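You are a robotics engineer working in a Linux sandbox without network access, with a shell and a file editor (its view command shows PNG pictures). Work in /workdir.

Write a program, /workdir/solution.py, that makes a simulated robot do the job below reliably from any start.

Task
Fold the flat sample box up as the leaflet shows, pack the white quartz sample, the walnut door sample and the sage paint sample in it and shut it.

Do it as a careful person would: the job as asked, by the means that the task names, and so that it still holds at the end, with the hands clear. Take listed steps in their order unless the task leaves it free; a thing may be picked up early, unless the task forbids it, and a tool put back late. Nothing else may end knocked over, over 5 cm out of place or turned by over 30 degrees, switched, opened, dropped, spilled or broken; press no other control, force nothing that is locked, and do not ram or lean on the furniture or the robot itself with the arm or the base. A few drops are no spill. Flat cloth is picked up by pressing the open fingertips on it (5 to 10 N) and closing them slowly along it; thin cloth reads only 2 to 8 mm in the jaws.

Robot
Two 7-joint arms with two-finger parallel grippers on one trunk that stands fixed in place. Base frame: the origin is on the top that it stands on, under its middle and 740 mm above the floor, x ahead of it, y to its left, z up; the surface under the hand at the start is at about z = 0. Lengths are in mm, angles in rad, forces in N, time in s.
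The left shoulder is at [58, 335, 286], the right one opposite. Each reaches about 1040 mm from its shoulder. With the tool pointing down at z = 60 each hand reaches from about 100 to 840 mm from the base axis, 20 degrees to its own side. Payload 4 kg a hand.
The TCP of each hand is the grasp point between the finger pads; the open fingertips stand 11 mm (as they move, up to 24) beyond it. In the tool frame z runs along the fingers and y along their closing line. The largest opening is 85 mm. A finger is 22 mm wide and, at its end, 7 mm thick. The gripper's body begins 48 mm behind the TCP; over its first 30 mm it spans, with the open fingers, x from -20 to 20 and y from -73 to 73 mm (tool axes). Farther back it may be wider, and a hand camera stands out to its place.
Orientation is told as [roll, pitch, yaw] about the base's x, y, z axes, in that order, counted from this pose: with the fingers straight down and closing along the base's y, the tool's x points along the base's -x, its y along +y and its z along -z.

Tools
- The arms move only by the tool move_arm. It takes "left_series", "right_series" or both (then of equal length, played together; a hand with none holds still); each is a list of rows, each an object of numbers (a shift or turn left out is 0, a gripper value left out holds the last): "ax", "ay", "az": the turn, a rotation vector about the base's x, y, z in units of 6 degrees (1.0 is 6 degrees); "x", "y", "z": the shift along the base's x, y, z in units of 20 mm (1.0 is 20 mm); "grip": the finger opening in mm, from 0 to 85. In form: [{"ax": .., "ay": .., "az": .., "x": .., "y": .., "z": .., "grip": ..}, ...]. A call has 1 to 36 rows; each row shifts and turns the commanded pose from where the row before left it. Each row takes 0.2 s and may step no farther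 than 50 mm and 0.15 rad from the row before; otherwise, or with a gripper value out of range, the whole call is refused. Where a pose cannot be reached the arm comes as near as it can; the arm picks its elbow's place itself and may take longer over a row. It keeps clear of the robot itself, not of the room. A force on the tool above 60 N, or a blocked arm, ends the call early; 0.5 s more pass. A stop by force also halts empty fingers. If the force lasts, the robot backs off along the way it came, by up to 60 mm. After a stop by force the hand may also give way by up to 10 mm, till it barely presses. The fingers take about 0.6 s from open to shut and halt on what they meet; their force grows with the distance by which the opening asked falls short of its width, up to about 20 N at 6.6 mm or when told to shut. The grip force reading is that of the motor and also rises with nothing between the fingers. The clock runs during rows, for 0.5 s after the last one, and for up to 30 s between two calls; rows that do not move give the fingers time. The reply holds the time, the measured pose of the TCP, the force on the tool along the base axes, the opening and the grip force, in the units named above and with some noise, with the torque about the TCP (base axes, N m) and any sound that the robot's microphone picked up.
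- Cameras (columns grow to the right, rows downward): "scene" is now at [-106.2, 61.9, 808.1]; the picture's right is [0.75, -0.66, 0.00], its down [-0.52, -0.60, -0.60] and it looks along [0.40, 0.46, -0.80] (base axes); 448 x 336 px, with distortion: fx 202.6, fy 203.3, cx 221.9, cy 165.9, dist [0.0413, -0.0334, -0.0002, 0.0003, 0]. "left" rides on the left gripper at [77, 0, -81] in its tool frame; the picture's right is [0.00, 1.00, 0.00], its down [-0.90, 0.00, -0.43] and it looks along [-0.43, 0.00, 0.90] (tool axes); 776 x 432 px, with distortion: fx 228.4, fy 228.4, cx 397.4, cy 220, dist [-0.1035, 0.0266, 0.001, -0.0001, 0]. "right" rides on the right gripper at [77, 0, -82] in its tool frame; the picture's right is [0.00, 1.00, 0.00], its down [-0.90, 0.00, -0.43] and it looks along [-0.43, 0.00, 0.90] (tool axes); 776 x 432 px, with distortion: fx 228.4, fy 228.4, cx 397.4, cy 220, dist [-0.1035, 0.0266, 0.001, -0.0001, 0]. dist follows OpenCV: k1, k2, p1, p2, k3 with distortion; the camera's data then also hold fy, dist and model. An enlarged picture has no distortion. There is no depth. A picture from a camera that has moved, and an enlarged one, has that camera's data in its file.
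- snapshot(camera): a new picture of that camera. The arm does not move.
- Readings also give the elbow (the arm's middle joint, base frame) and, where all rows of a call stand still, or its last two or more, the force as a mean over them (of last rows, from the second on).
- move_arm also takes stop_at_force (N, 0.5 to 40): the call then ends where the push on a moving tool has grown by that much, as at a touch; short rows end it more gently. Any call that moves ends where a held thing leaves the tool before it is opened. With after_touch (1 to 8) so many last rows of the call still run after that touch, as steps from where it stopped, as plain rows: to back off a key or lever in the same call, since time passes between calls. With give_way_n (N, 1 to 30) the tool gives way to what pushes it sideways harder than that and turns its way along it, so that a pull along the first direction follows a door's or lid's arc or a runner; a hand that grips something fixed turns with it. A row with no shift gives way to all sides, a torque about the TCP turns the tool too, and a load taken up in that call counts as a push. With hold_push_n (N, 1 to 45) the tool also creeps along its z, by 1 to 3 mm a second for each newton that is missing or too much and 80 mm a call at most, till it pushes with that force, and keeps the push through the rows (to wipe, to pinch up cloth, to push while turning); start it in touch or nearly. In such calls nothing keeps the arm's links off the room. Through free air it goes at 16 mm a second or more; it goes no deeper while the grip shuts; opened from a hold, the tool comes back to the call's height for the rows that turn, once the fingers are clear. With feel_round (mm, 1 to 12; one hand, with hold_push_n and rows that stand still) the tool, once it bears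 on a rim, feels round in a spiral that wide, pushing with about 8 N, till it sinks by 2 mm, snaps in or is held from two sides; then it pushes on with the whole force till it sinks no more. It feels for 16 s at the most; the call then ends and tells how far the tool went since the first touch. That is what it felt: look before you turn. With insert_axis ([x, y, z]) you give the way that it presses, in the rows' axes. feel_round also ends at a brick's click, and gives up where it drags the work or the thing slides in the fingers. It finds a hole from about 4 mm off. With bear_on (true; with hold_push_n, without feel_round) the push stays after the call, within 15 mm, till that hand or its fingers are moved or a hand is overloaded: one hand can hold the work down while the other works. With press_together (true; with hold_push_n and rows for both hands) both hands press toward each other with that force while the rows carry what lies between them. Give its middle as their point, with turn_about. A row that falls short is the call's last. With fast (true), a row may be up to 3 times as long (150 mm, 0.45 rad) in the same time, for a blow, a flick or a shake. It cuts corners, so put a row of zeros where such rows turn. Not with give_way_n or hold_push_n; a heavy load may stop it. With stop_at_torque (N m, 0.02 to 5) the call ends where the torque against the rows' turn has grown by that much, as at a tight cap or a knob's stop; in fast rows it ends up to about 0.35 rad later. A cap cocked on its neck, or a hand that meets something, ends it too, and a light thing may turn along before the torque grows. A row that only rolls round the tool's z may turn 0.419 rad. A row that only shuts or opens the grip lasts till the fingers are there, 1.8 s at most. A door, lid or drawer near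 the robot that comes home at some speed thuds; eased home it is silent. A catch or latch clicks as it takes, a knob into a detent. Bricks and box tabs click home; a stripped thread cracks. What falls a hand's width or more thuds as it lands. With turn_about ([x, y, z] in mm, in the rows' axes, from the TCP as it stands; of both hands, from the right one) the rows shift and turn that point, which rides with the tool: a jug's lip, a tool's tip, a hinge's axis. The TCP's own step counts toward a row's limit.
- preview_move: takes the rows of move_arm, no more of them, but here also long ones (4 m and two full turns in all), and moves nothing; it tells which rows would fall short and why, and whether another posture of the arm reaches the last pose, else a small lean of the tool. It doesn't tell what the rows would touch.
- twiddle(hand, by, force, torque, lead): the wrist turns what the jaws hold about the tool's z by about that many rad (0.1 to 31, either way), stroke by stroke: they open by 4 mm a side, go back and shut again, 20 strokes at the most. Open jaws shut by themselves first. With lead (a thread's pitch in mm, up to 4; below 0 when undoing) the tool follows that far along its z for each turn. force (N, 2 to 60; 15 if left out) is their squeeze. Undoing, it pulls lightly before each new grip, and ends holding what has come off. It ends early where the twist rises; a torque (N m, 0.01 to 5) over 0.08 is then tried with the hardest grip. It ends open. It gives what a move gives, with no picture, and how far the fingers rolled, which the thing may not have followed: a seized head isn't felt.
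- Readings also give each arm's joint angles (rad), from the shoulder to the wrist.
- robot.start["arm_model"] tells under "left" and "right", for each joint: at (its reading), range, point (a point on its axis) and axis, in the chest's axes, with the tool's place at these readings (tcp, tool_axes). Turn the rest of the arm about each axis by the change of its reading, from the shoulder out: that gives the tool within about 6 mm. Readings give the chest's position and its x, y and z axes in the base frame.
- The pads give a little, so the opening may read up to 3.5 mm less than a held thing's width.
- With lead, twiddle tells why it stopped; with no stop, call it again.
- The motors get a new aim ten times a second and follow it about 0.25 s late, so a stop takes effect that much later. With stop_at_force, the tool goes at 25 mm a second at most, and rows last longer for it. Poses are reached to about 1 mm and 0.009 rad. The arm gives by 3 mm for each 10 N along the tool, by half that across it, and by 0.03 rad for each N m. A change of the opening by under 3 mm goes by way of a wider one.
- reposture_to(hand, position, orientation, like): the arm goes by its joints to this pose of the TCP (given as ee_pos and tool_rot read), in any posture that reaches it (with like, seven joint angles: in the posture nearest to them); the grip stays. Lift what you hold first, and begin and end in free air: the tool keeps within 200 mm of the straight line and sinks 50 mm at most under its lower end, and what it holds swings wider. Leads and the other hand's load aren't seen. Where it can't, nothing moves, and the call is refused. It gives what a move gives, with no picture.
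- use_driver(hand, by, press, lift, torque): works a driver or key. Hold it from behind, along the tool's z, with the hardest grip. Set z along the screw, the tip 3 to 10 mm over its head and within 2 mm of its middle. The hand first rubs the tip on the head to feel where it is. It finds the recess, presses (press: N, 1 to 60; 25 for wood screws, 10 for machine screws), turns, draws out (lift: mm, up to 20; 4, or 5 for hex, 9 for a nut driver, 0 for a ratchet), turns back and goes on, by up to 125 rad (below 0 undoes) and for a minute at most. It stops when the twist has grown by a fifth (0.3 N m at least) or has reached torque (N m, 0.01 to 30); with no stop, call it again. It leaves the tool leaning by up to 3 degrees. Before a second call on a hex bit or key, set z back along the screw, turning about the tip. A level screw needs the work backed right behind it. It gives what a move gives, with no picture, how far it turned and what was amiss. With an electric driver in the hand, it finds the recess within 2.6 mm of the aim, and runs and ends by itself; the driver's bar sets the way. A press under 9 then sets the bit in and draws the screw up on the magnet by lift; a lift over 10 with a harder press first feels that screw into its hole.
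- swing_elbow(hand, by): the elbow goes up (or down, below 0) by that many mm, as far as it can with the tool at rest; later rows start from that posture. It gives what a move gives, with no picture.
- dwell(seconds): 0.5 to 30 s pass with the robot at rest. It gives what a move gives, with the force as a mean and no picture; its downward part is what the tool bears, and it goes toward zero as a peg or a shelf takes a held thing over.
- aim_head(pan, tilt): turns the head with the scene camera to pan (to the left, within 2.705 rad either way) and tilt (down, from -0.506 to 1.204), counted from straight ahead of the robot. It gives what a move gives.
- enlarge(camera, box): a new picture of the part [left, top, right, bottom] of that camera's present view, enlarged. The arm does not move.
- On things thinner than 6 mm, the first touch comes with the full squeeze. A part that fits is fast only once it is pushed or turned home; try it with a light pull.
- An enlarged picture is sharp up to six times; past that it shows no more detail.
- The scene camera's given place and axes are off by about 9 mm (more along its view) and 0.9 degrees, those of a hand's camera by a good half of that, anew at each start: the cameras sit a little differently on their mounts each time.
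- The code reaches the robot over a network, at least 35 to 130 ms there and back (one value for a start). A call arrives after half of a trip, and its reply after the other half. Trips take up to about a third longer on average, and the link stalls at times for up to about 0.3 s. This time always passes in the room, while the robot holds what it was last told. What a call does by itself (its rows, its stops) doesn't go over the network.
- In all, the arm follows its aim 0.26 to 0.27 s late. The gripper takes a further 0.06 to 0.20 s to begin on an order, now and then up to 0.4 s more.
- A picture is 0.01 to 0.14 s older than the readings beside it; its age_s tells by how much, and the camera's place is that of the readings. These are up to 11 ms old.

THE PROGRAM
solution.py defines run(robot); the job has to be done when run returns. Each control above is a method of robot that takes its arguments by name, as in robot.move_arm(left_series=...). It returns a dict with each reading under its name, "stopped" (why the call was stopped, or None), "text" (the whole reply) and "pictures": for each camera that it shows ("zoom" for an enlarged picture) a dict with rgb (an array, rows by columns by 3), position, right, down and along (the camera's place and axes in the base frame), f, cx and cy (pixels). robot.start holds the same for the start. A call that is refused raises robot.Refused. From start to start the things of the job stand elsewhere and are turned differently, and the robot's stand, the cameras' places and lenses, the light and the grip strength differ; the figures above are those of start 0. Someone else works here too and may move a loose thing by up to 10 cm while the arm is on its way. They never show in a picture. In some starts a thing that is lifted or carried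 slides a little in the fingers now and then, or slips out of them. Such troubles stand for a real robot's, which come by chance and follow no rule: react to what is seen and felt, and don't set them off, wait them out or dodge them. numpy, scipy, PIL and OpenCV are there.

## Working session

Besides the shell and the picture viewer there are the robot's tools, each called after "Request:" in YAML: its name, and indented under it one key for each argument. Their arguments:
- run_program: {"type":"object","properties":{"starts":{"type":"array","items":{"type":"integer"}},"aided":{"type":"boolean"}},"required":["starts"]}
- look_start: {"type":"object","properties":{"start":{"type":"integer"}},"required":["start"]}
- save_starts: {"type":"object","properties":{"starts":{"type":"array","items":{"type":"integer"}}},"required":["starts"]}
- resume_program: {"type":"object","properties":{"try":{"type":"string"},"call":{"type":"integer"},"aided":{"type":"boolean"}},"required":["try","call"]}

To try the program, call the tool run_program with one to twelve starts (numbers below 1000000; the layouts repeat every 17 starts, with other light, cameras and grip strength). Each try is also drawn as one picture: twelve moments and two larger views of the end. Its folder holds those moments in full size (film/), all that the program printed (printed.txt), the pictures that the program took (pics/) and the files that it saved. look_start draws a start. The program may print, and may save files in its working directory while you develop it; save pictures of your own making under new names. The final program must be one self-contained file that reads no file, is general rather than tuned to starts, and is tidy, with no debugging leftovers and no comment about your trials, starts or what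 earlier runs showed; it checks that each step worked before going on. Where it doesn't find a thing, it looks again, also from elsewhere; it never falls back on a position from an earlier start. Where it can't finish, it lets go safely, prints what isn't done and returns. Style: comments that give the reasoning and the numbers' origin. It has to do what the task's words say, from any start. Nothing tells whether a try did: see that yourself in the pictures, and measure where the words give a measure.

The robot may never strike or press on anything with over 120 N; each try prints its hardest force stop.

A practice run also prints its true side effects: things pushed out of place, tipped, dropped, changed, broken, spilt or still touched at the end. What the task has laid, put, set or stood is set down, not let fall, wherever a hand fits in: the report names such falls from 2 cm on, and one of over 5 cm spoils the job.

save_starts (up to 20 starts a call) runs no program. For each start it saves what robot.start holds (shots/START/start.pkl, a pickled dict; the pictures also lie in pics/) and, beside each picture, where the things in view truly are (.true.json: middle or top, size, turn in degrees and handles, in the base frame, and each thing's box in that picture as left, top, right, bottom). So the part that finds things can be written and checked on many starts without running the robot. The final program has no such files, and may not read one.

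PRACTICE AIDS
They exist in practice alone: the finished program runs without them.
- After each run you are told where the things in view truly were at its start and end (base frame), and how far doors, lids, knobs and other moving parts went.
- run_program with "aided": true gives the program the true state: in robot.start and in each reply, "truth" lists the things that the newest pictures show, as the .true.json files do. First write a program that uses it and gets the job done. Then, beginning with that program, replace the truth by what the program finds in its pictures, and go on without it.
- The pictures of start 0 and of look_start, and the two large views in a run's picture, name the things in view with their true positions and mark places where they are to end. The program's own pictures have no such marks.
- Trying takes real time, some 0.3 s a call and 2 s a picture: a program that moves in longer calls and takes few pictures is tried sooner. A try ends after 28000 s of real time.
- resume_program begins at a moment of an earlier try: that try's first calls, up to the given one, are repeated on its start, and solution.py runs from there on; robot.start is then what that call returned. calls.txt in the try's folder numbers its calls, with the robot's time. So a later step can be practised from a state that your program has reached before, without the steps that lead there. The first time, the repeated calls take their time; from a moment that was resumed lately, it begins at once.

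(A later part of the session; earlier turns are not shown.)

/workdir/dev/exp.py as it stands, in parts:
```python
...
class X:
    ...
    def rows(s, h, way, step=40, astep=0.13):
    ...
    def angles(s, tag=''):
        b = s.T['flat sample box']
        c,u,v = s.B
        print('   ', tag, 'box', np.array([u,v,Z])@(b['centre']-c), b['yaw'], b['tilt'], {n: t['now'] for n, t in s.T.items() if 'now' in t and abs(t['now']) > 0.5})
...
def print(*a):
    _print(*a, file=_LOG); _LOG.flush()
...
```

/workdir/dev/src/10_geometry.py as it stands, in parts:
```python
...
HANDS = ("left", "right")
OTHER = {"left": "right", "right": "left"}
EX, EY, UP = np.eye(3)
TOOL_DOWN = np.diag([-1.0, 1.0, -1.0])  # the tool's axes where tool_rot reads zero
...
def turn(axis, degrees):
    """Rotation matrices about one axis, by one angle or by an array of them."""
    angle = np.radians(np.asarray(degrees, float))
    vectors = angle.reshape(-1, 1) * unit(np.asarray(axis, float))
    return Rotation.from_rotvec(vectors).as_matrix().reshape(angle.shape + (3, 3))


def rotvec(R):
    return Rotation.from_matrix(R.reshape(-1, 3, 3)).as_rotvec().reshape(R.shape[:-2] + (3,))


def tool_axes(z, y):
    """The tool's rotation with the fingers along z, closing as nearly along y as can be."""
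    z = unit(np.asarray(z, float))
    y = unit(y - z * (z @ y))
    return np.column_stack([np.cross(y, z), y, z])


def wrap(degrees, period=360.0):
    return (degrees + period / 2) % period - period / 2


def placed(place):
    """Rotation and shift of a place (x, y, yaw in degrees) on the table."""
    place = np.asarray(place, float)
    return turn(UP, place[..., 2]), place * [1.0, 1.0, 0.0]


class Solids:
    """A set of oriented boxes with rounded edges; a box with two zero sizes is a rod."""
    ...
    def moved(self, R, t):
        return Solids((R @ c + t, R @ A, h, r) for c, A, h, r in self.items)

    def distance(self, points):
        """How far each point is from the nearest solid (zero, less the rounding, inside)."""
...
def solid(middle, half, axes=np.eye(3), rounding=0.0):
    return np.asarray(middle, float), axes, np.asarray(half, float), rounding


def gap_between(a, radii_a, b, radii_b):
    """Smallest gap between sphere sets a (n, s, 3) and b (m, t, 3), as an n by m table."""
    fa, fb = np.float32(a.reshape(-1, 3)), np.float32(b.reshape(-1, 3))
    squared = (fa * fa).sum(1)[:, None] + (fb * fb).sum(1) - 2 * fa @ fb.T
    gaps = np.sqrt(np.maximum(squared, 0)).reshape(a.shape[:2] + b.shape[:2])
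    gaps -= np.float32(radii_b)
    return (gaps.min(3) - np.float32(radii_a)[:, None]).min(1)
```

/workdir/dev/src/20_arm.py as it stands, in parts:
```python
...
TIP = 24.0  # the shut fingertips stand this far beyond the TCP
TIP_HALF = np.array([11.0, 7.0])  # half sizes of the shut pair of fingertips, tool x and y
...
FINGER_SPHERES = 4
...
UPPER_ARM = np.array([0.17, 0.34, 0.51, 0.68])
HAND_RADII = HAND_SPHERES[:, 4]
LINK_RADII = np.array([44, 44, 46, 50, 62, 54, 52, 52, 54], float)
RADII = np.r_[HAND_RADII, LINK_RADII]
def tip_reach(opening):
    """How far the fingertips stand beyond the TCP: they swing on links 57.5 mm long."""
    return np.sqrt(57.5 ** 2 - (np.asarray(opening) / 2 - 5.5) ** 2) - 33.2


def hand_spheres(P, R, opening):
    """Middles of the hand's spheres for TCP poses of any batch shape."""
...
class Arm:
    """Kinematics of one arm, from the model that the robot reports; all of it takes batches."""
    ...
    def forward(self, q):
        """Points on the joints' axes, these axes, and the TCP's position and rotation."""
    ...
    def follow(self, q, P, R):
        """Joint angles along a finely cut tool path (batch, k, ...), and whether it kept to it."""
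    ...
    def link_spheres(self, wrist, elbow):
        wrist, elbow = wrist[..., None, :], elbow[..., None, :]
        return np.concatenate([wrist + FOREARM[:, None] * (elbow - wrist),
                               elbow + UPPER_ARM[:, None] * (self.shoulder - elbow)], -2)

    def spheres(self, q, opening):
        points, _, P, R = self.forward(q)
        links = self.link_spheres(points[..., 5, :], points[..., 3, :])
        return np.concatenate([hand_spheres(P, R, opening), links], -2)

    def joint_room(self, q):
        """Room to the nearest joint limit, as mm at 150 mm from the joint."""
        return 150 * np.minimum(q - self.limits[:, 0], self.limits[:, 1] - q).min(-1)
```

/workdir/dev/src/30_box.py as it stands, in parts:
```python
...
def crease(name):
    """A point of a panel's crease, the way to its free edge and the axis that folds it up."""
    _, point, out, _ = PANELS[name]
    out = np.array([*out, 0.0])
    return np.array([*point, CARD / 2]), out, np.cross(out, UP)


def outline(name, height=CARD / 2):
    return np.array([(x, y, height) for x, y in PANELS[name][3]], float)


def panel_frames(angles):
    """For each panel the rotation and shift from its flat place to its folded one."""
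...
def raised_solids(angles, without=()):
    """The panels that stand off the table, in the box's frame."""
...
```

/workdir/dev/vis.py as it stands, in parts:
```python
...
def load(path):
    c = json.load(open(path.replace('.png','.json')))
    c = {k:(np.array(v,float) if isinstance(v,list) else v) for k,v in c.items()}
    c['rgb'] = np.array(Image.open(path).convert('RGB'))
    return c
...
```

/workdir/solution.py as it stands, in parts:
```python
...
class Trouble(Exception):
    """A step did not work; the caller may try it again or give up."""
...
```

View /workdir/tmp/m.png

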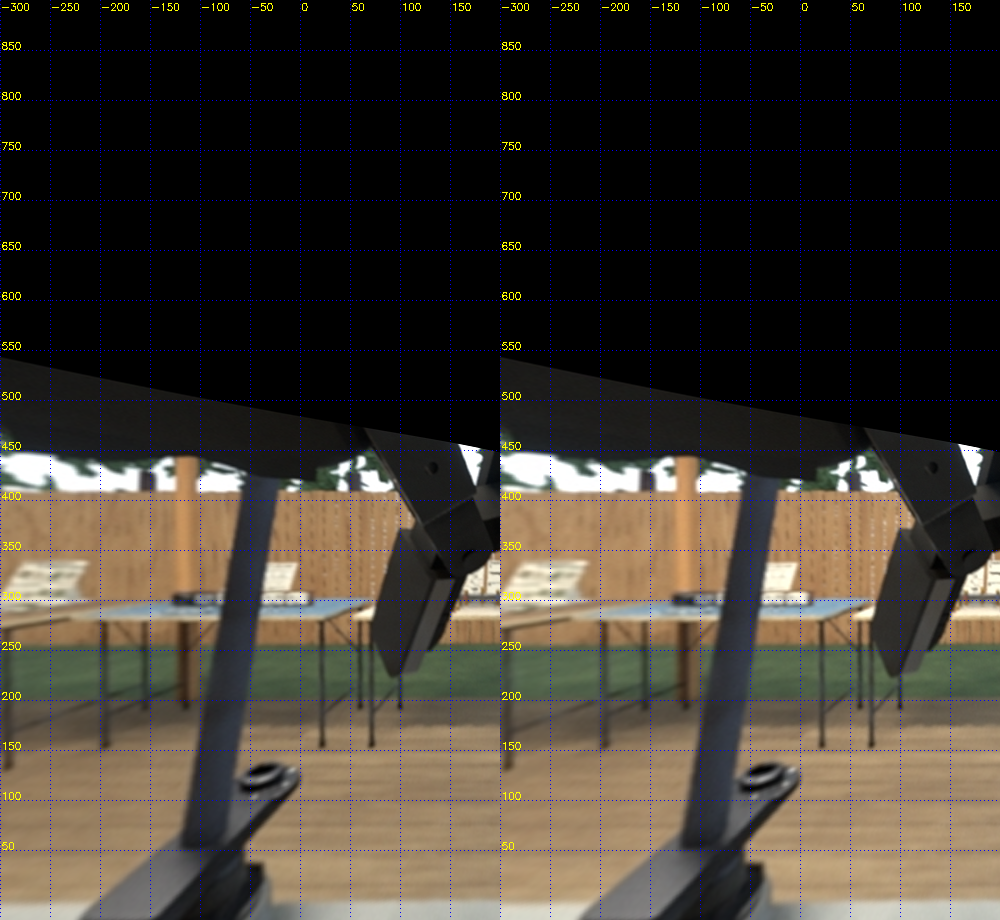

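```bash
cd /workdir
cat > dev/src/40_plan.py <<'EOF'


# --------------------------------------------------------------------------- planning

SWIVELS = (0.0, -0.45, 0.45)  # elbow places that are tried, in rad from its highest
MARGIN = 8.0  # least room (mm) between the spheres and the furniture, or to a joint's limit
ARM_GAP = 14.0  # least room between the two arms

# The robot's own fixed parts: the arms' columns, the head's foot, its bracket, pole and head.
ROBOT_BODY = Solids([
    solid((60, 330, 145), (0, 0, 145), rounding=52),
    solid((60, -330, 145), (0, 0, 145), rounding=52),
    solid((0, 0, 30), (0, 0, 30), rounding=50),
    solid((-9, 0, 105), (76, 20, 15), rounding=10),
    solid((-79, 0, 452), (0, 0, 357), turn(EY, -13.1), 34),
    solid((-150, 0, 790), (0, 0, 0), rounding=150)])


def densify(P, R, opening, step, angle=0.13):
    """Cuts a path of poses into steps of at most `step` mm and `angle` rad, without the first."""
    opening = np.broadcast_to(np.asarray(opening, float), len(P))
    parts = [[], [], []]
    for k in range(1, len(P)):
        swing = rotvec(R[k] @ R[k - 1].T)
        count = int(np.ceil(max(np.linalg.norm(P[k] - P[k - 1]) / step,
                                np.linalg.norm(swing) / angle, 1)))
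        t = np.arange(1, count + 1) / count
        parts[0].append(P[k - 1] + t[:, None] * (P[k] - P[k - 1]))
        parts[1].append(Rotation.from_rotvec(t[:, None] * swing).as_matrix() @ R[k - 1])
        parts[2].append(opening[k - 1] + t * (opening[k] - opening[k - 1]))
    return [np.concatenate(part) for part in parts]


class Ways:
    """The ways in which a hand could make one stroke: its key poses, in the frame of the work.

    `make(*choice)` gives the poses and openings for each of `choices`, (cost, choice) pairs.
    Ways in which the hand would meet the table or `beside` are left out at once.
    """

    def __init__(self, make, choices, beside=Solids(), room=3.0):
        choices = list(choices)
        P, R, opening = (np.array(a, float) for a in zip(*(make(*c) for _, c in choices)))
        balls = hand_spheres(P, R, opening)
        free = np.minimum(beside.distance(balls), balls[..., 2]) - HAND_RADII
        keep = np.flatnonzero(free[..., FINGER_SPHERES:].min((1, 2)) > room)
        self.P, self.R, self.opening, self.balls = P[keep], R[keep], opening[keep], balls[keep]
        self.cost = np.array([choices[i][0] for i in keep], float)
        self.choices = [choices[i][1] for i in keep]

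    def rate(self, arm, place, room, raised, margin):
        """The ways open to an arm, best first: their numbers, swivels, scores and spheres."""
        R, t = placed(place)
        P, rot = self.P @ R.T + t, R @ self.R
        span = np.linalg.norm(P - arm.hand * rot[..., 2] - arm.shoulder, axis=-1)
        index = np.flatnonzero(((span > 243 + margin) & (span < 722 - margin)).all(1))
        balls = self.balls[index] @ R.T + t
        free = (room.distance(balls) - HAND_RADII).min((1, 2), initial=1e3)
        index, balls, free = (a[free > margin] for a in (index, balls, free))
        found = []
        for swivel in SWIVELS:
            wrist, elbow, spare = arm.elbow(P[index], rot[index], swivel)
            links = arm.link_spheres(wrist, elbow)
            clear = np.minimum((room + raised).distance(links), links[..., 2]) - LINK_RADII
            least = np.minimum(free, np.minimum(clear.min(2), spare).min(1, initial=1e3))
            score = np.minimum(least, 30) - self.cost[index] - 8 * abs(swivel)
            found.append([a[least > margin] for a in (
                index, np.full(len(index), swivel), score, np.concatenate([balls, links], -2))])
        found = [np.concatenate(a) for a in zip(*found)]
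        order = np.argsort(-found[2], kind="stable")
        return [a[order] for a in found]

    def path(self, index, place):
        R, t = placed(place)
        return self.P[index] @ R.T + t, R @ self.R[index], self.opening[index]


class Step:
    """One piece of work: what the working hand does, and where the other may hold the box down."""

    def __init__(self, name, work, hold, raised, after):
        self.name, self.work, self.hold = name, work, hold
        self.raised = raised  # standing panels, which the arms have to pass
        self.after = after  # the creases' angles that it should leave

    def pairs(self, arms, place, room, margin=MARGIN):
        """Who does what and how, best first: (score, worker, way, swivel, hold, swivel)."""
        raised = self.raised.moved(*placed(place))
        found = []
        for worker in HANDS:
            ways, swivels, scores, balls = self.work.rate(arms[worker], place, room, raised, margin)
            if not len(ways):
                continue
            if self.hold is None:
                found += [(s, worker, w, v, None, None) for w, v, s in zip(ways, swivels, scores)]
                continue
            holds = self.hold.rate(arms[OTHER[worker]], place, room, raised, margin)
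            if not len(holds[0]):
                continue
            # A spread of each hand's ways is compared, to keep the table of gaps small.
            mine, theirs = spread(len(ways), 10), spread(len(holds[0]), 60)
            swept = balls[mine].reshape(len(mine), -1, 3)
            gaps = gap_between(swept, np.tile(RADII, balls.shape[1]), holds[3][theirs, -1], RADII)
            total = scores[mine, None] + holds[2][theirs] + 0.5 * np.minimum(gaps, 50)
            for i, j in zip(*np.nonzero(gaps > ARM_GAP + margin - MARGIN)):
                found.append((total[i, j], worker, ways[mine[i]], swivels[mine[i]],
                              holds[0][theirs[j]], holds[1][theirs[j]]))
        return sorted(found, key=lambda pair: -pair[0])


def spread(count, most):
    """At most `most` indices below `count`, thickest near the start."""
    if count <= most:
        return np.arange(count)
    t = np.arange(most)
    return t + ((count - most) * (t / (most - 1)) ** 2).astype(int)


def posture_room(arm, q, opening, around, working=False):
    """Least room (mm) of postures to the table, `around`, the joints' ends and the arm itself."""
    balls = arm.spheres(q, opening)
    height = balls[..., 2].copy()
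    if working:
        height[..., :len(HAND_RADII)] = 1e3  # the hand's own height is part of the stroke
    free = np.minimum(around.distance(balls), height) - RADII
    hand, upper = balls[..., :len(HAND_RADII) - 2, None, :], balls[..., None, -len(UPPER_ARM):, :]
    own = np.linalg.norm(hand - upper, axis=-1) - HAND_RADII[:-2, None] - RADII[-len(UPPER_ARM):]
    return np.minimum(np.minimum(free.min(-1), own.min((-1, -2))), arm.joint_room(q) + MARGIN / 2)


def arm_solids(arm, q, opening):
    """An arm at rest as an obstacle to the other one."""
    return Solids(solid(c, (0, 0, 0), rounding=r + ARM_GAP - MARGIN)
                  for c, r in zip(arm.spheres(q, opening), RADII))


def joint_line(a, b, step=0.05):
    return np.linspace(a, b, int(np.abs(b - a).max() / step) + 2)


def find_route(arm, start, goal, room_of, rng):
    """Joint waypoints round everything that room_of sees, or None: two trees grown to meet."""
    ends = room_of(np.array([start, goal])) - 1.5

    def free(a, b):
        # Away from its ends a route keeps twice the usual room, since it is driven fast.
        line = joint_line(a, b)
        gone = np.stack([np.abs(line - q).max(1) for q in (start, goal)], 1)
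        return (room_of(line) > np.minimum(ends + 40 * gone, 2 * MARGIN).min(1)).all()

    def raised(q, by):
        _, _, P, R = arm.forward(q)
        P = P + np.linspace(0, by, 8)[:, None] * UP
        return arm.follow(q, P, np.broadcast_to(R, (8, 3, 3)))[0][-1]

    if free(start, goal):
        return [start, goal]
    trees = [[(start, None)], [(goal, None)]]
    for tree in trees:  # straight up is nearly always the way out
        for by in (70, 70, 80, 80):
            higher = raised(tree[-1][0], by)
            if free(tree[-1][0], higher):
                tree.append((higher, len(tree) - 1))

    def branch(tree, i):
        return [] if i is None else branch(tree, tree[i][1]) + [tree[i][0]]

    def meeting():
        for i, j in sorted(itertools.product(*(range(len(t)) for t in trees)), key=sum):
            yield i, j
        for n in range(900):
            side = n % 2
            aim = start + rng.random() * (goal - start) + rng.normal(0, 0.3 + n / 600, 7)
            near = int(np.argmin([np.abs(q - aim).max() for q, _ in trees[side]]))
            base = trees[side][near][0]
            new = base + (aim - base) * min(1, 0.5 / np.abs(aim - base).max())
            if free(base, new):
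                trees[side].append((new, near))
                other = int(np.argmin([np.abs(q - new).max() for q, _ in trees[1 - side]]))
                yield (other, len(trees[1]) - 1) if side else (len(trees[0]) - 1, other)

    for i, j in meeting():
        if free(trees[0][i][0], trees[1][j][0]):
            route = branch(trees[0], i) + branch(trees[1], j)[::-1]
            short = [0]
            while short[-1] < len(route) - 1:
                short.append(next(k for k in range(len(route) - 1, short[-1], -1)
                                  if k == short[-1] + 1 or free(route[short[-1]], route[k])))
            return [route[k] for k in short]
    return None
EOF
cat > dev/src/45_strokes.py <<'EOF'


# --------------------------------------------------------------------------- the strokes

HOVER = 78.0  # fingertip height that clears the standing walls
LEANS = (0, -12, 12, -24, 24, -34, 34)


def hold_ways(spots, beside):
    """Shut fingertips press the card on the table; they lean only the way that they are stiff."""
    def make(spot, heading, lean, roll):
        R = turn(UP, heading) @ turn(EY, lean) @ turn(UP, roll) @ TOOL_DOWN
        low = np.abs(R[2, :2]) @ TIP_HALF
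        tip = np.array([(*spot, HOVER), (*spot, CARD)]) + low * UP
        return tip - TIP * R[:, 2], [R, R], [0, 0]

    choices = [(lean * 0.25 + lean ** 2 / 200 + 2 * (roll > 0), (spot, heading, lean, roll))
               for spot in spots for heading in range(0, 360, 30) for lean in (0, 14, 27, 38)
               for roll in (0, 180) if lean or not roll]
    return Ways(make, choices, beside, room=8.0)


class EdgeStroke:
    """Shut fingertips that work on a panel from beyond its free edge, narrow side first.

    Points are (way out from the crease, height) of the fingertips' leading lower edge.
    """

    def __init__(self, name, along, lean, flip):
        point, self.out, axis = crease(name)
        self.origin = point * [1, 1, 0] + along * axis
        self.R = turn(self.out, lean) @ tool_axes(-UP, flip * axis)
        self.edge = (TIP * self.R[:, 2] - TIP_HALF[0] * self.out
                     - TIP_HALF[1] * abs(self.R[2, 1]) * UP)

    def poses(self, points):
        points = np.array(points, float)
        P = self.origin + points[:, :1] * self.out + points[:, 1:] * UP - self.edge
        return P, np.repeat(self.R[None], len(P), 0), np.zeros(len(P))


def push_points(length, deepest, under=14.0):
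    """Where the fingertips go to push a slightly raised panel over to `deepest` degrees.

    Up to the upright their side bears on the panel's edge, then their end on its back.
    """
    points = [(length + 14, 2.0), (length - 4, 2.0)]
    for a in np.radians(np.linspace(36, deepest, int((deepest - 36) / 9) + 2)):
        radius = length - under * np.clip((np.degrees(a) - 70) / 25, 0, 1)
        drop = under * np.clip((95 - np.degrees(a)) / 25, 0, 1)
        points.append((radius * np.cos(a) + CARD / 2 * np.sin(a),
                       CARD / 2 * (1 - np.cos(a)) + radius * np.sin(a) - drop))
    return points


def edge_ways(name, points, alongs, beside):
    """Ways for an EdgeStroke through `points`, from and to a place above the walls."""
    points = np.array(points, float)
    keys = points[np.linspace(0, len(points) - 1, 4).astype(int)]
    keys = np.vstack([(keys[0, 0] + 8, HOVER), (keys[0, 0] + 8, 0), keys[1:],
                      (keys[-1, 0], HOVER + 10)])
    choices = [(abs(lean) * 0.2 + lean ** 2 / 150 + abs(along) * 0.04, (along, lean, flip))
               for along in alongs for lean in LEANS for flip in (-1, 1)]
    return Ways(lambda *choice: EdgeStroke(name, *choice).poses(keys), choices, beside)


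def ear_path(name, angles, sweep, heading, lean, roll):
    """The side of the shut fingers takes an ear round its upright crease, through `sweep`."""
    R = turn(UP, heading) @ turn(EY, lean) @ turn(UP, roll) @ TOOL_DOWN
    side, shift = panel_frames(angles)[PANELS[name][0]]
    point, out, axis = crease(name)
    point[1] = np.sign(point[1]) * (FLOOR_Y + 25)  # half way up: the linkage clears the walls
    fingers = np.array(list(itertools.product((-11, 11), (-7, 7), (0, -24)))) @ R.T
    tips = []
    for angle in sweep:
        fold = side @ turn(axis, angle)
        back = -fold[:, 2]
        standoff = CARD / 2 - (fingers @ back).min()
        tips.append(side @ point + shift + 38 * fold @ out + standoff * back)
    tips = np.array(tips)
    tips[:, 2] = 25 + np.abs(R[2, :2]) @ TIP_HALF
    tips = np.vstack([tips[0] * [1, 1, 0] + HOVER * UP, tips, tips[-1] * [1, 1, 0] + HOVER * UP])
    return tips - TIP * R[:, 2], np.repeat(R[None], len(tips), 0), np.zeros(len(tips))


def ear_ways(name, angles, sweep, beside):
    choices = [(lean * 0.25 + lean ** 2 / 150, (heading, lean, roll))
               for heading in range(0, 360, 45) for lean in (0, 14, 26)
               for roll in (0, 90, 180, 270) if lean or not roll]
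    return Ways(lambda *choice: ear_path(name, angles, sweep, *choice), choices, beside)


# Raising the front: the fingertips follow the inner wall, which curls in ahead of the front
# wall since the two creases on top are the softer pair. Points are from the front crease.
FRONT_PUSH = [(118, 2), (100, 2), (90, 9), (78, 17), (62, 28), (44, 43), (22, 57), (0, 64),
              (-16, 68), (-29, 66), (-36, 58)]

# Rolling the inner wall in: the jaws straddle the wall top. The inner finger takes the inner
# wall round, and the outer one keeps the front wall up. Each line: the inner fingertip's place
# (from the front crease), the tool's tilt outward, the opening.
ROLL_PATH = np.array([(62, 92, 46, 56), (58, 74, 46, 56), (4, 80, 46, 56), (-32, 72, 46, 54),
                      (-40, 56, 36, 51), (-37, 37, 22, 42), (-25, 24, 10, 27), (-8, 19, 0, 9)],
                     float)


def roll_path(along, lean, flip):
    P, R = [], []
    for x, z, tilt, opening in ROLL_PATH:
        upright = turn(EY, tilt) @ tool_axes(-UP, flip * EX)
        middle = np.array([FLOOR_X + x, along, z]) + opening / 2 * flip * upright[:, 1]
        leaning = upright @ turn(EY, lean * flip)
        P.append(middle - TIP_HALF[0] * abs(np.sin(np.radians(lean))) * upright[:, 2]
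                 - tip_reach(opening) * leaning[:, 2])
        R.append(leaning)
    return (np.array(P + [P[-1] + (HOVER - 15) * UP]), np.array(R + R[-1:]),
            np.r_[ROLL_PATH[:, 3], 30])


def roll_ways(beside):
    choices = [(abs(lean) * 0.3 + lean ** 2 / 100, (0, lean, flip))
               for lean in LEANS[:5] for flip in (-1, 1)]
    return Ways(roll_path, choices, beside)


# How deep each crease is folded, and where it then comes to rest: card springs back to about
# 0.58 of its deepest fold less 6 degrees. A side cannot go deeper, or its ears hit the table.
DEEPEST = {"side": 146.0, "ear": 156.0, "wing": 162.0, "flap": 166.0}
FLOOR_SPOTS = [(0, 0), (-50, -45), (-50, 45), (50, -45), (50, 45)]
LID_SPOTS = [(-240, 0), (-190, -40), (-190, 40), (-290, -40), (-290, 40), (-175, 0)]


def rest_angle(deepest):
    return 0.58 * deepest - 6


def panel_length(name):
    point, out, _ = crease(name)
    return ((outline(name) - point) @ out).max()


def make_step(name, angles):
    """The step that folds the named panel (or "roll"), with the box standing as `angles` say."""
    kind = name.split()[-1]
    moving = [name] + [ear for ear in EARS if PANELS[ear][0] == name]
    spots, stages = FLOOR_SPOTS, []
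    if kind in DEEPEST:
        after = {name: rest_angle(DEEPEST[kind])}
        stages = [{name: 90}, {name: DEEPEST[kind]}]
    elif name == "front wall":
        moving, after = ROLL, dict(zip(ROLL, (45, 22, 22)))
        stages = [dict(zip(ROLL, (90, 45, 45)))]
    else:
        moving, after = ROLL, dict.fromkeys(ROLL, 90)
        stages = [dict(zip(ROLL, (90, 45, 45)))]
    beside = raised_solids(angles, without=moving)
    if kind == "ear":
        work = ear_ways(name, angles, [angles.get(name, 0) - 22, 40, 100, DEEPEST[kind]], beside)
    elif name == "roll":
        work = roll_ways(beside)
    elif name == "front wall":
        work = edge_ways(name, FRONT_PUSH, (0,), beside)
    else:
        alongs = {"side": (0, -50, 50), "wing": (0, -22, 22), "flap": (0, -35, 35)}[kind]
        work = edge_ways(name, push_points(panel_length(name), DEEPEST[kind]), alongs, beside)
        if kind != "side":
            spots = LID_SPOTS
    swept = sum((raised_solids({**angles, **stage}, set(PANELS) - set(moving))
                 for stage in stages), raised_solids(angles))
    return Step(name, work, hold_ways(spots, swept), Solids(), after)


TRAY_STEPS = ["left side", "right side"] + EARS + ["front wall", "roll"]
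LID_STEPS = WINGS + ["lid flap"]
EOF
cat > dev/truthroom.py <<'EOF'
def truth_room(T):
    lf = T['sample box leaflet']; yaw = lf['yaw']
    # table yaw: 45 or 0
    A = abs(wrap(yaw-45,180)) < 22
    n = np.array([.7071,-.7071,0]) if A else EX
    c = np.array([*lf['centre'][:2],0.]); Ry = turn(UP,yaw)
    if Ry[:,1]@n < 0: Ry = turn(UP,yaw+180)
    d = 395 if A else 575
    ax = np.column_stack([n,np.cross(UP,n),UP])
    items=[solid(n*(d+500),(500,3000,3000),ax)]
    tilt=np.degrees(np.arctan2(96,265))
    for s in (-1,1):
        items.append(solid(c+Ry@[0,s*48,132],(210,0,141),Ry@turn(EX,s*tilt),3))
    return ROBOT_BODY+Solids(items), n, d
EOF
cat > dev/t_plan.py <<'EOF'
import pickle, glob, time, json, sys
exec(''.join(open(f).read() for f in sorted(glob.glob('/workdir/dev/src/[1-4]*.py')))+open('/workdir/dev/truthroom.py').read())
np.set_printoptions(suppress=True, precision=1, linewidth=200)
t=time.time(); angles={}; steps=[]
for n in TRAY_STEPS+LID_STEPS:
    s=make_step(n,angles); angles={**angles,**s.after}; steps.append(s); print(n,len(s.work.cost),len(s.hold.cost))
print(time.time()-t)
for k in [0,1,2,3,4,5,6,7,8,9,10,11,12,14,15,16]:
    st=pickle.load(open(f'shots/{k}/start.pkl','rb'))
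    T={}
    for c in ('scene','left','right'):
        for x in json.load(open(f'shots/{k}/pics/000_{c}.true.json'))['things']: T[x['name']]=x
    arms={h:Arm(st,h) for h in HANDS}; room,_,_=truth_room(T)
    b=T['flat sample box']; place=np.array([*b['centre'][:2],b['yaw']-90]); t=time.time()
    out=[]
    for s in steps:
        p=s.pairs(arms,place,room)
        out.append(f"{p[0][1][0]}{p[0][0]:3.0f}" if p else ' -- ')
    print(f'{k:2d}',place,' '.join(out), round(time.time()-t,1))
EOF
python3 dev/t_plan.py
```

```text
left side 42 252
right side 42 185
left front ear 58 237
left back ear 58 205
right front ear 58 175
right back ear 58 147
front wall 14 74
roll 10 73
left lid wing 42 413
right lid wing 42 346
lid flap 30 293
1.1681208610534668
 0 [279. 312.  32.] r 67 l 70 l 58 r 71 l 71  --  l 65 l 67 r 57 l 56 r 49 0.8
 1 [ 121. -169.   86.]  --  l 50 r 41  --   --   --  r 53 r 43  --  r 40  --  0.3
 2 [281. 279.  30.] r 43 l 70 l 65 r 71 l 71  --  l 68 l 70 l 55 l 57 r 46 0.6
 3 [ 162. -113. -264.] r 65 l 57 r 63 r 61  --   --  r 46  --  l 46  --  r 57 0.7
 4 [317. 380.  23.] r 72 l 67 r 58 r 72 l 72 l 61 l 62 l 61 r 37  --  r 40 0.6
 5 [331. 408.  23.] r 67 l 67 l 60 r 67 l 68 l 49 l 54 l 34 r 51 l 29  --  0.6
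 6 [195. 233.  43.] l 50 l 56 l 68 r 63 l 60 r 51 l 56 l 63  --  r 47  --  0.7
 7 [268. 349.  38.] r 66 l 71 l 64 r 69 l 72  --  l 68 l 68 r 57 l 57 r 46 0.7
 8 [301. 419.  55.] r 71 l 69 l 65 r 71 l 70 r 21 l 70 l 70 l 57  --  r 48 0.6
 9 [312. 362.  18.] r 67 l 74 l 58 r 72 l 76 l 59 l 65 l 61 r 32  --  r 37 0.6
10 [274. 349.  50.] l 59 l 70 l 68 r 70 l 71  --  l 69 l 70  --  r 49  --  0.8
11 [286. 342.  50.]  --  l 71 l 64 r 67 l 71  --  l 65 l 71  --  r 47  --  0.5
12 [266. 427.  35.] r 67 l 69 l 62 r 71 l 59  --  l 52 l 51 r 28  --   --  0.4
14 [278. 379.  71.] r 66 l 61 l 70 r 71 l 64  --  l 69 l 69 l 50 r 60 r 58 0.7
15 [236. 404.  60.] r 66 l 67 l 59 r 70 l 67  --  l 69 l 69 r 47 r 43  --  0.6
16 [251. 425.  32.] r 63 l 68 l 58 r 67 l 60 l 33 l 51 l 51 r 40  --   --  0.5
```

```bash
cd /workdir && cat > dev/src/50_motion.py <<'EOF'


# --------------------------------------------------------------------------- moving

class Hands:
    """Sends paths of TCP poses to the robot and keeps its newest readings."""

    def __init__(self, robot):
        self.robot, self.reply = robot, robot.start
        self.arms = {hand: Arm(robot.start, hand) for hand in HANDS}
        self.aim = {hand: self.pose(hand) for hand in HANDS}  # rows count from the last aim
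        self.grip = {hand: min(self.width(hand), 85.0) for hand in HANDS}

    def pose(self, hand):
        angles = self.reply[hand + "_tool_rot"]
        return (np.array(self.reply[hand + "_ee_pos"], float),
                Rotation.from_euler("xyz", angles).as_matrix() @ TOOL_DOWN)

    def joints(self, hand):
        return np.array(self.reply[hand + "_joint angles"], float)

    def force(self, hand):
        return np.array(self.reply[hand + "_ft_force"], float)

    def width(self, hand):
        return float(self.reply[hand + "_grip_width"])

    def move(self, hand, P, R=None, opening=None, step=45.0, angle=0.14, **options):
        """Goes through the poses in rows of at most `step` mm; tells why it stopped, if it did."""
        P = np.reshape(P, (-1, 3))
        R = np.broadcast_to(self.aim[hand][1] if R is None else R, (len(P), 3, 3))
        opening = np.broadcast_to(self.grip[hand] if opening is None else opening, len(P))
        P, R, opening = densify(np.vstack([self.aim[hand][0], P]),
                                np.concatenate([self.aim[hand][1][None], R]),
                                np.r_[self.grip[hand], opening], step, angle)
        done = 0
        while done < len(P):
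            rows, (at, facing) = [], self.aim[hand]
            for k in range(done, min(done + 36, len(P))):
                values = np.r_[(P[k] - at) / 20, np.degrees(rotvec(R[k] @ facing.T)) / 6]
                rows.append(dict(zip(("x", "y", "z", "ax", "ay", "az"), values.tolist())))
                # The jaws take a step of under 3 mm by way of a wider opening, so gather those.
                change = abs(opening[k] - self.grip[hand])
                if change >= 3.5 or (change > 0.5 and k == len(P) - 1):
                    rows[-1]["grip"] = self.grip[hand] = float(np.clip(opening[k], 0, 85))
                at, facing = P[k], R[k]
            done += len(rows)
            self.reply = self.robot.move_arm(**{hand + "_series": rows}, **options)
            self.aim[hand] = at, facing
            why = self.reply["stopped"] or ("out of reach" in self.reply["text"] and "out of reach")
            if why or "hold_push_n" in options:
                self.aim[hand] = self.pose(hand)
            if why:
                return why
        return None

    def must_move(self, hand, P, R=None, opening=None, **options):
        why = self.move(hand, P, R, opening, **options)
        if why:
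            raise Trouble(f"the {hand} hand was stopped: {why}")

    def shift(self, hand, by, **options):
        return self.move(hand, self.aim[hand][0] + by, **options)

    def wait(self, hand, rows=2, **options):
        """Rows that stand still: the arm catches up, and the force is read as a mean."""
        return self.move(hand, np.tile(self.aim[hand][0], (rows, 1)), **options)

    def set_grip(self, hand, opening):
        self.grip[hand] = float(opening)
        self.reply = self.robot.move_arm(**{hand + "_series": [{"grip": float(opening)}]})

    def reposture(self, hand, q):
        _, _, P, R = self.arms[hand].forward(q)
        angles = Rotation.from_matrix(R @ TOOL_DOWN).as_euler("xyz")
        try:
            self.reply = self.robot.reposture_to(hand=hand, position=P.tolist(),
                                                 orientation=angles.tolist(), like=q.tolist())
        except self.robot.Refused as refusal:
            raise Trouble(f"the {hand} arm refused a posture: {refusal}")
        self.aim[hand] = self.pose(hand)
        if self.reply["stopped"]:
            raise Trouble(f"the {hand} arm was stopped: {self.reply['stopped']}")

    def travel(self, hand, goal, around, rng, opening=None):
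        """Takes an arm through free air to the posture `goal`; False if there is no route."""
        arm = self.arms[hand]
        widths = {self.grip[hand], self.grip[hand] if opening is None else opening}

        def room_of(q):
            return np.min([posture_room(arm, q, width, around) for width in widths], axis=0)

        start = self.joints(hand)
        route = find_route(arm, start, goal, room_of, rng)
        if route is None:
            return False
        line = np.vstack([joint_line(a, b, 0.06)[1:] for a, b in zip(route, route[1:])])
        _, _, P, R = arm.forward(line)
        # Rows are three times as quick as reposture_to, but the elbow then goes its own way.
        drifted, kept = arm.follow(start, P, R)
        rest = joint_line(drifted[-1], goal)
        least = min(MARGIN + 4, room_of(np.array([start, goal])).min() - 3)
        if (kept and np.abs(goal - drifted[-1]).max() < 0.8
                and room_of(np.vstack([drifted, rest])).min() > least):
            keys = row_indices(P, R)
            self.must_move(hand, P[keys], R[keys], opening, step=49.0, angle=0.148)
            if np.abs(self.joints(hand) - goal).max() > 0.12:
                self.reposture(hand, goal)
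        else:
            if opening is not None and abs(opening - self.grip[hand]) > 1:
                self.set_grip(hand, opening)
            for a, b in zip(route, route[1:]):
                # In short pieces, so that it has no cause to pick a path of its own.
                _, _, P, _ = arm.forward(joint_line(a, b))
                pieces = int(np.linalg.norm(np.diff(P, axis=0), axis=1).sum() / 250) + 1
                for q in np.linspace(a, b, pieces + 1)[1:]:
                    self.reposture(hand, q)
        return True


def row_indices(P, R):
    """Thins a finely cut path out to the poses that one row each can reach."""
    keys, last = [0], 0
    for k in range(1, len(P) - 1):
        turned = np.linalg.norm(rotvec(R[k + 1] @ R[last].T))
        if np.linalg.norm(P[k + 1] - P[last]) > 48 or turned > 0.145:
            keys.append(k)
            last = k
    return keys + [len(P) - 1]
EOF
cat > dev/src/70_job.py <<'EOF'


# --------------------------------------------------------------------------- the job

HOLD_FORCE = 40.0  # N; card on the table has a friction of 0.4, so this holds 16 N and more
EDGE_FORCE = 18.0  # N against a panel's edge: friction then lifts it, which takes 4 N


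class Job:
    def __init__(self, robot):
        self.hands = Hands(robot)
        self.arms = self.hands.arms
        self.seen = Eyes(self.hands)
        self.rng = np.random.default_rng(0)
        self.holder = None  # the hand that bears on the box

    # ---- getting into place

    def box_solids(self):
        return raised_solids(self.seen.angles).moved(*placed(self.seen.place))

    def around(self, hand):
        """Everything that this arm has to pass, the other arm too."""
        other = OTHER[hand]
        return (self.seen.room + self.seen.sample_solids() + self.box_solids()
                + arm_solids(self.arms[other], self.hands.joints(other), self.hands.grip[other]))

    def posture_for(self, hand, ways, index, swivel, around, place):
        """A posture from which the arm, left to itself, makes the stroke; and its spheres."""
        arm = self.arms[hand]
        P, R, opening = ways.path(index, place)
        starts = arm.postures(P[0], R[0], swivel)
        P, R, opening = densify(P, R, opening, 20.0, 0.1)
        paths, kept = arm.follow(starts, P, R)
        room = posture_room(arm, paths, opening, around, working=True).min(1)
        good = np.flatnonzero(kept & (room > MARGIN / 2) & (arm.joint_room(starts) > MARGIN))
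        if not len(good):
            return None
        best = min(good, key=lambda i: np.abs(starts[i] - self.hands.joints(hand)).max())
        return starts[best], arm.spheres(paths[best], opening)

    def let_go(self):
        if self.holder:
            hand, self.holder = self.holder, None
            self.hands.aim[hand] = self.hands.pose(hand)
            self.hands.must_move(hand, self.hands.aim[hand][0] + np.outer([6, HOVER - CARD], UP))

    def rest_postures(self, hand):
        """Postures with the elbow high and the hand hanging, turned to all sides but the back."""
        signs, roll = self.arms[hand].signs, self.hands.joints(hand)[6]
        return np.array([np.r_[np.array([a, lift, 0, bend, 0, 2.9 - bend - lift]) * signs[:6],
                               np.clip(roll, -2.6, 2.6)]
                         for a in np.radians(range(-120, 121, 15))
                         for lift, bend in ((0.0, 1.5), (-0.35, 1.75))])

    def make_way(self, hand, swept):
        """Moves an idle arm out of the spheres that the other one is going to sweep."""
        arm, now = self.arms[hand], self.hands.joints(hand)
        rests = np.vstack([now, self.rest_postures(hand)])
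        swept = swept.reshape(1, -1, 3)
        gaps = gap_between(arm.spheres(rests, self.hands.grip[hand]), RADII, swept,
                           np.tile(RADII, swept.shape[1] // len(RADII)))[:, 0]
        if gaps[0] > 2 * ARM_GAP:
            return
        room = posture_room(arm, rests, self.hands.grip[hand], self.around(hand))
        cost = np.abs(rests - now).max(1) - np.minimum(gaps, 200) / 200 - np.minimum(room, 60) / 60
        for i in np.argsort(cost):
            if i and gaps[i] > 3 * ARM_GAP and room[i] > 2 * MARGIN:
                if self.hands.travel(hand, rests[i], self.around(hand), self.rng):
                    return
        raise Trouble(f"the {hand} arm finds no place to wait in")

    def go_to(self, hand, posture, opening):
        """Travels there; if the other arm is idle and bars the way, it steps aside first."""
        other, arm = OTHER[hand], self.arms[hand]
        if self.holder != other:
            self.make_way(other, arm.spheres(posture, opening))
        if self.hands.travel(hand, posture, self.around(hand), self.rng, opening):
            return
        if self.holder != other:
            self.make_way(other, arm.spheres(joint_line(self.hands.joints(hand), posture), opening))
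            if self.hands.travel(hand, posture, self.around(hand), self.rng, opening):
                return
        raise Trouble(f"the {hand} arm finds no route")

    def with_present_hold(self, step, room):
        """A way to do the step while the holding hand stays where it is, or None."""
        if not self.holder or step.hold is None:
            return None
        hand, place = OTHER[self.holder], self.seen.place
        R, t = placed(place)
        P, rot = self.hands.pose(self.holder)
        spot = R.T @ (P + TIP * rot[:, 2] - t)
        holding = self.arms[self.holder].spheres(self.hands.joints(self.holder), 0)
        spots = step.hold.P[:, -1] + TIP * step.hold.R[:, -1, :, 2]
        if (np.linalg.norm(spots - spot, axis=1).min() > 20
                or (step.swept.distance((holding - t) @ R) - RADII)[FINGER_SPHERES:].min() < 8):
            return None
        ways, swivels, scores, _ = step.work.rate(self.arms[hand], place, room,
                                                  step.raised.moved(R, t), MARGIN)
        for way, swivel in list(zip(ways, swivels))[:12]:
            found = self.posture_for(hand, step.work, way, swivel, room, place)
            if found and gap_between(found[1], RADII, holding[None], RADII).min() > ARM_GAP:
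                return hand, way, found[0]
        return None

    def take_places(self, step):
        """Puts one hand on the box and the other at the start of its stroke; returns that hand
        and the choice of its way."""
        room = self.seen.room + self.seen.sample_solids()
        found = self.with_present_hold(step, room)
        if found:
            hand, way, posture = found
            if self.hands.travel(hand, posture, self.around(hand), self.rng,
                                 step.work.opening[way, 0]):
                self.seen.look(hand)
                return hand, step.work.choices[way]
        self.let_go()
        place, postures = self.seen.place, {}

        def posture(hand, ways, way, swivel):
            key = hand, id(ways), way, swivel
            if key not in postures and len(postures) < 40:
                postures[key] = self.posture_for(hand, ways, way, swivel, room, place)
            return postures.get(key)

        for _, hand, way, swivel, hold, hold_swivel in step.pairs(self.arms, place, room):
            work = posture(hand, step.work, way, swivel)
            if not work:
                continue
            if hold is None:
                self.make_way(OTHER[hand], work[1])
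                break
            press = posture(OTHER[hand], step.hold, hold, hold_swivel)
            if press and gap_between(work[1], RADII, press[1], RADII).min() > ARM_GAP / 2:
                self.go_to(OTHER[hand], press[0], 0)
                self.seen.look(OTHER[hand])
                self.press(OTHER[hand], step.hold, hold)
                break
        else:
            raise Trouble("the arms cannot get at it")
        self.go_to(hand, work[0], step.work.opening[way, 0])
        self.seen.look(hand)
        return hand, step.work.choices[way]

    def press(self, hand, ways, way):
        P, R, _ = ways.path(way, self.seen.place)
        self.hands.must_move(hand, [P[0], P[1] + 10 * UP], R[0], step=30.0)
        self.hands.must_move(hand, P[1] + UP, step=5.0)
        self.holder = hand
        self.hands.wait(hand, 8, hold_push_n=HOLD_FORCE, bear_on=True, insert_axis=[0, 0, -1])
        if self.hands.force(hand)[2] < HOLD_FORCE / 2:
            raise Trouble("the holding hand does not bear on the box")

    def stroke(self, hand, poses, **options):
        """Moves through poses given in the box's frame."""
        P, R, opening = poses
        turned, shift = placed(self.seen.place)
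        self.hands.must_move(hand, P @ turned.T + shift, turned @ R, opening, **options)

    # ---- folding

    def lift_edge(self, hand, edge, length, crease_at=0.0):
        """Gets a panel that lies flat off the table, by friction on its edge.

        The fingertips find the table and then the edge, press toward the crease and rise in an
        arc round it. The card keeps enough of that bend for them to get under it afterwards.
        """
        hands, end = self.hands, crease_at + length
        out = placed(self.seen.place)[0] @ edge.out
        self.stroke(hand, edge.poses([(end + 18, HOVER), (end + 18, 12)]), step=30.0)
        if not hands.shift(hand, -18 * UP, step=3.0, stop_at_force=3.0):
            raise Trouble("the fingertips did not find the table")
        hands.aim[hand] = hands.aim[hand][0] - 0.7 * UP, hands.aim[hand][1]
        hands.aim[hand] = hands.aim[hand][0] + 0.7 * UP, hands.aim[hand][1]
        if not hands.shift(hand, -0.7 * UP - 36 * out, step=3.0, stop_at_force=5.0):
            raise Trouble("the fingertips did not find the edge")
        self.note("edge", hand)
        hands.shift(hand, -11 * out - 0.7 * UP, step=4.0)
        for _ in range(3):
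            hands.wait(hand)
            push = hands.force(hand) @ out
            self.note("push", hand)
            if abs(push - EDGE_FORCE) < 2:
                break
            hands.shift(hand, np.clip(push - EDGE_FORCE, -8, 8) * 0.8 * out, step=4.0)
        start = hands.aim[hand][0]
        give = (hands.pose(hand)[0] - start) @ out  # how far the arm has bent under the push
        a = np.radians(np.arange(5, 56, 5))[:, None]
        arc = start + (give - length) * (1 - np.cos(a)) * out + (length - 0.4 * give) * np.sin(a) * UP
        hands.must_move(hand, arc, step=5.0)
        self.note("arc", hand)
        hands.must_move(hand, arc[-1] + (length * 0.43 + give + 14) * out + 4 * UP, step=15.0)
        self.note("released", hand)

    def fold_flat_panel(self, name):
        step = make_step(name, self.seen.angles)
        hand, choice = self.take_places(step)
        edge = EdgeStroke(name, *choice)
        if name == "front wall":
            self.lift_edge(hand, edge, INNER_END - TOP_X, TOP_X - FLOOR_X)
            points = FRONT_PUSH
        else:
            self.lift_edge(hand, edge, panel_length(name))
            points = push_points(panel_length(name), DEEPEST[name.split()[-1]])
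        self.stroke(hand, edge.poses([(points[0][0], 12), points[0]]), step=15.0)
        self.stroke(hand, edge.poses(points), step=7.0)
        self.note("deepest", hand)
        x, z = points[-1]
        self.stroke(hand, edge.poses([(x + 12, z + 30), (x + 30, HOVER + 30)]), step=20.0)
        self.note("done", hand)

    def fold_ear(self, name):
        step = make_step(name, self.seen.angles)
        hand, choice = self.take_places(step)
        angles = self.seen.angles
        sweep = np.linspace(angles.get(name, 0) - 22, DEEPEST["ear"], 14)
        P, R, opening = ear_path(name, angles, sweep, *choice)
        self.stroke(hand, (P[:2], R[:2], opening[:2]), step=20.0)
        self.stroke(hand, (P[2:-1], R[2:-1], opening[2:-1]), step=12.0)
        self.note("deepest", hand)
        P, R, opening = ear_path(name, angles, [120, 85], *choice)
        self.stroke(hand, (P[1:], R[1:], opening[1:]), step=20.0)
        self.note("done", hand)

    def roll_front(self):
        hand, choice = self.take_places(make_step("roll", self.seen.angles))
        P, R, opening = roll_path(*choice)
        for k in range(len(P) - 1):
            self.stroke(hand, (P[k:k + 1], R[k:k + 1], opening[k:k + 1]), step=7.0, angle=0.06)
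            self.note(f"roll {k}", hand, True)
        self.hands.set_grip(hand, 0)
        self.note("squeezed", hand, True)
        self.hands.set_grip(hand, 30)
        self.note("opened", hand)
        self.stroke(hand, (P[-1:], R[-1:], opening[-1:]), step=20.0)
        self.note("done", hand, True)
EOF
cat > dev/aided.py <<'EOF'

# ---- dev only
import time
np.set_printoptions(suppress=True, precision=1, linewidth=200)
LOG = open('log.txt', 'w')
def log(*a):
    print(*a, file=LOG); LOG.flush()
SHORT = lambda n: ''.join(w[0] for w in n.split()) if ' ' in n else n
TRUTH = {}
def take_truth(r):
    for t in r.get('truth') or []: TRUTH[t['name'].replace('flat sample box ', '')] = t
def true_place():
    b = TRUTH['flat sample box']; return np.array([*b['centre'][:2], b['yaw']-90.])
def true_angles():
    return {n: t['now'] for n, t in TRUTH.items() if 'now' in t}
def note(self, tag, hand, picture=False):
    h = self.hands
    if picture and PICS: take_truth(h.robot.snapshot(camera=OTHER[hand]))
    take_truth(h.reply); R, t = placed(self.seen.place); P, rot = h.pose(hand)
    extra = [l[:110] for l in h.reply['text'].split('\n') if not any(l.startswith(k) for k in ('time_s','left_','right_','chest','head','hardest','stops')) and 'as much as was asked' not in l]
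    b = TRUTH.get('flat sample box')
    log(f"{h.reply['time_s']:5.0f} {tag} {hand[0]} tip={R.T@(P+tip_reach(h.width(hand))*rot[:,2]-t)} e={R.T@(P-h.aim[hand][0])} F={R.T@h.force(hand)} w={h.width(hand):.0f} oF={R.T@h.force(OTHER[hand])} {extra or ''}",
        f"box{true_place()} t{b['tilt']} " + ' '.join(f'{SHORT(n)}={a:.0f}' for n, a in sorted(true_angles().items()) if abs(a) > 1) if b else '')
Job.note = note
PICS = True
class TrueEyes:
    def __init__(s, hands):
        s.hands = hands; take_truth(hands.robot.start)
        if 'sample box leaflet' not in TRUTH: take_truth(hands.robot.snapshot(camera='scene'))
        s.room, s.wall_n, s.wall_d = truth_room(TRUTH); s.update()
    def update(s):
        take_truth(s.hands.reply); s.place = true_place(); s.angles = true_angles()
        s.samples = {n: np.array([*t['centre'][:2], t['yaw']]) for n, t in TRUTH.items() if n.endswith(' sample')}
    def look(s, hand):
        r = s.hands.robot.snapshot(camera=hand); take_truth(r); s.hands.reply = r if hand+'_ee_pos' in r else s.hands.reply; s.update()
    def sample_solids(s):
        return Solids(solid((x, y, 10), (50, 24, 10), turn(UP, a)) for x, y, a in s.samples.values())
EOF
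cat > dev/build.sh <<'EOF'
#!/bin/bash
# usage: build.sh [extra dev files...]
cd /workdir; cat dev/src/*.py "$@" > solution.py; python3 -m py_compile solution.py
EOF
chmod +x dev/build.sh
sed -i 's/    def __init__(self, name, work, hold, raised, after):/    def __init__(self, name, work, hold, swept, raised, after):/; s/        self.name, self.work, self.hold = name, work, hold/        self.name, self.work, self.hold = name, work, hold\n        self.swept = swept  # the panels in all their stages, which the holding hand keeps off/' dev/src/40_plan.py
sed -i 's/hold_ways(spots, swept), Solids(), after)/hold_ways(spots, swept), swept, Solids(), after)/' dev/src/45_strokes.py
cat > dev/run1.py <<'EOF'
Eyes = TrueEyes
def run(robot):
    job = Job(robot)
    for name in TRAY_STEPS:
        log('==', name)
        try:
            if name.endswith('ear'): job.fold_ear(name)
            elif name == 'roll': job.roll_front()
            else: job.fold_flat_panel(name)
        except Trouble as t:
            log('TROUBLE', t); job.note('trouble', 'left'); job.note('trouble', 'right'); break
        job.seen.update()
    job.let_go(); robot.snapshot(camera='left'); robot.snapshot(camera='right')
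EOF
dev/build.sh dev/truthroom.py dev/aided.py dev/run1.py
```

```text
(no output)
```

Request:
run_program:
  starts: [9]
  aided: true

```text
start 9: the program ran to its end; ended at 233 s after 120 calls; force stops 1, the hardest at 65 N; side effects: sample box inner is still touched; picture: runs/018_start9/film.png
truly, at the start (base frame, mm): flat sample box middle [312.0, 362.0, 2.0], turned 108.0 degrees; white quartz sample middle [632.0, 616.0, 10.0], turned -45.0 degrees; flat sample box inside top [310.0, 361.0, 3.0], turned 108.0 degrees; walnut door sample middle [423.0, 663.0, 10.0], turned 16.0 degrees; sage paint sample middle [600.0, 354.0, 10.0], turned -135.0 degrees; sample box leaflet middle [364.0, 30.0, 133.0], turned -142.0 degrees; flat sample box right front ear middle [392.0, 511.0, 2.0], turned to -0.0 degrees (shut 90.0, open 0.0); flat sample box wall top middle [456.0, 408.0, 2.0], turned to -0.0 degrees (shut 90.0, open 0.0); flat sample box front wall middle [428.0, 399.0, 2.0], turned to -0.0 degrees (shut 90.0, open 0.0); flat sample box inner wall middle [483.0, 417.0, 2.0], turned to 0.0 degrees (shut 90.0, open 0.0); flat sample box right side middle [276.0, 473.0, 2.0], turned to 0.0 degrees (shut 90.0, open 0.0); flat sample box left front ear middle [465.0, 288.0, 2.0], turned to -0.0 degrees (shut 90.0, open 0.0); flat sample box left side middle [348.0, 250.0, 2.0], turned to 0.0 degrees (shut 90.0, open 0.0); flat sample box left back ear middle [233.0, 213.0, 2.0], turned to 0.0 degrees (shut 90.0, open 0.0); flat sample box right back ear middle [160.0, 435.0, 2.0], turned to 0.0 degrees (shut 90.0, open 0.0); flat sample box back wall middle [196.0, 324.0, 2.0], turned to -0.0 degrees (shut 90.0, open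 0.0)
truly, at the end (base frame, mm): flat sample box middle [317.0, 376.0, 2.0], turned 105.0 degrees; white quartz sample middle [632.0, 616.0, 10.0], turned -45.0 degrees; flat sample box inside top [315.0, 375.0, 3.0], turned 105.0 degrees; walnut door sample middle [423.0, 663.0, 10.0], turned 16.0 degrees; sage paint sample middle [600.0, 354.0, 10.0], turned -135.0 degrees; flat sample box wall top middle [396.0, 397.0, 54.0], turned to 17.0 degrees (shut 90.0, open 0.0); flat sample box inner wall middle [370.0, 390.0, 58.0], turned to 55.8 degrees (shut 90.0, open 0.0); flat sample box front wall middle [404.0, 399.0, 26.0], turned to 104.2 degrees (shut 90.0, open 0.0); flat sample box right front ear middle [362.0, 476.0, 32.0], turned to 143.6 degrees (shut 90.0, open 0.0); flat sample box left side middle [347.0, 263.0, 3.0], turned to 2.5 degrees (shut 90.0, open 0.0); flat sample box back wall middle [199.0, 344.0, 2.0], turned to 0.1 degrees (shut 90.0, open 0.0); flat sample box right side middle [291.0, 473.0, 25.0], turned to 68.2 degrees (shut 90.0, open 0.0); flat sample box left back ear middle [230.0, 231.0, 3.0], turned to 0.0 degrees (shut 90.0, open 0.0); flat sample box right back ear middle [203.0, 423.0, 36.0], turned to 80.1 degrees (shut 90.0, open 0.0); flat sample box left front ear middle [466.0, 294.0, 3.0], turned to -0.0 degrees (shut 90.0, open 0.0); flat sample box lid middle [86.0, 314.0, 2.0], turned to -0.2 degrees (shut 90.0, open 0.0)
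truly, parts that move: flat sample box right front ear turns from 90 (shut) to 0 (open) degrees: -0 at the start, -3.3 to 155.6 on the way, 143.6 at the end; flat sample box wall top turns from 90 (shut) to 0 (open) degrees: -0 at the start, -0 to 19.7 on the way, 17 at the end; flat sample box front wall turns from 90 (shut) to 0 (open) degrees: -0 at the start, -0.1 to 105.8 on the way, 104.2 at the end; flat sample box inner wall turns from 90 (shut) to 0 (open) degrees: 0 at the start, 0 to 58.6 on the way, 55.8 at the end; flat sample box right side turns from 90 (shut) to 0 (open) degrees: 0 at the start, 0 to 136.6 on the way, 68.2 at the end; flat sample box left front ear turns from 90 (shut) to 0 (open) degrees: -0 at the start, -0 to -0 on the way, -0 at the end; flat sample box left side turns from 90 (shut) to 0 (open) degrees: 0 at the start, 0 to 2.6 on the way, 2.5 at the end; flat sample box left back ear turns from 90 (shut) to 0 (open) degrees: 0 at the start, 0 to 0 on the way, 0 at the end
```

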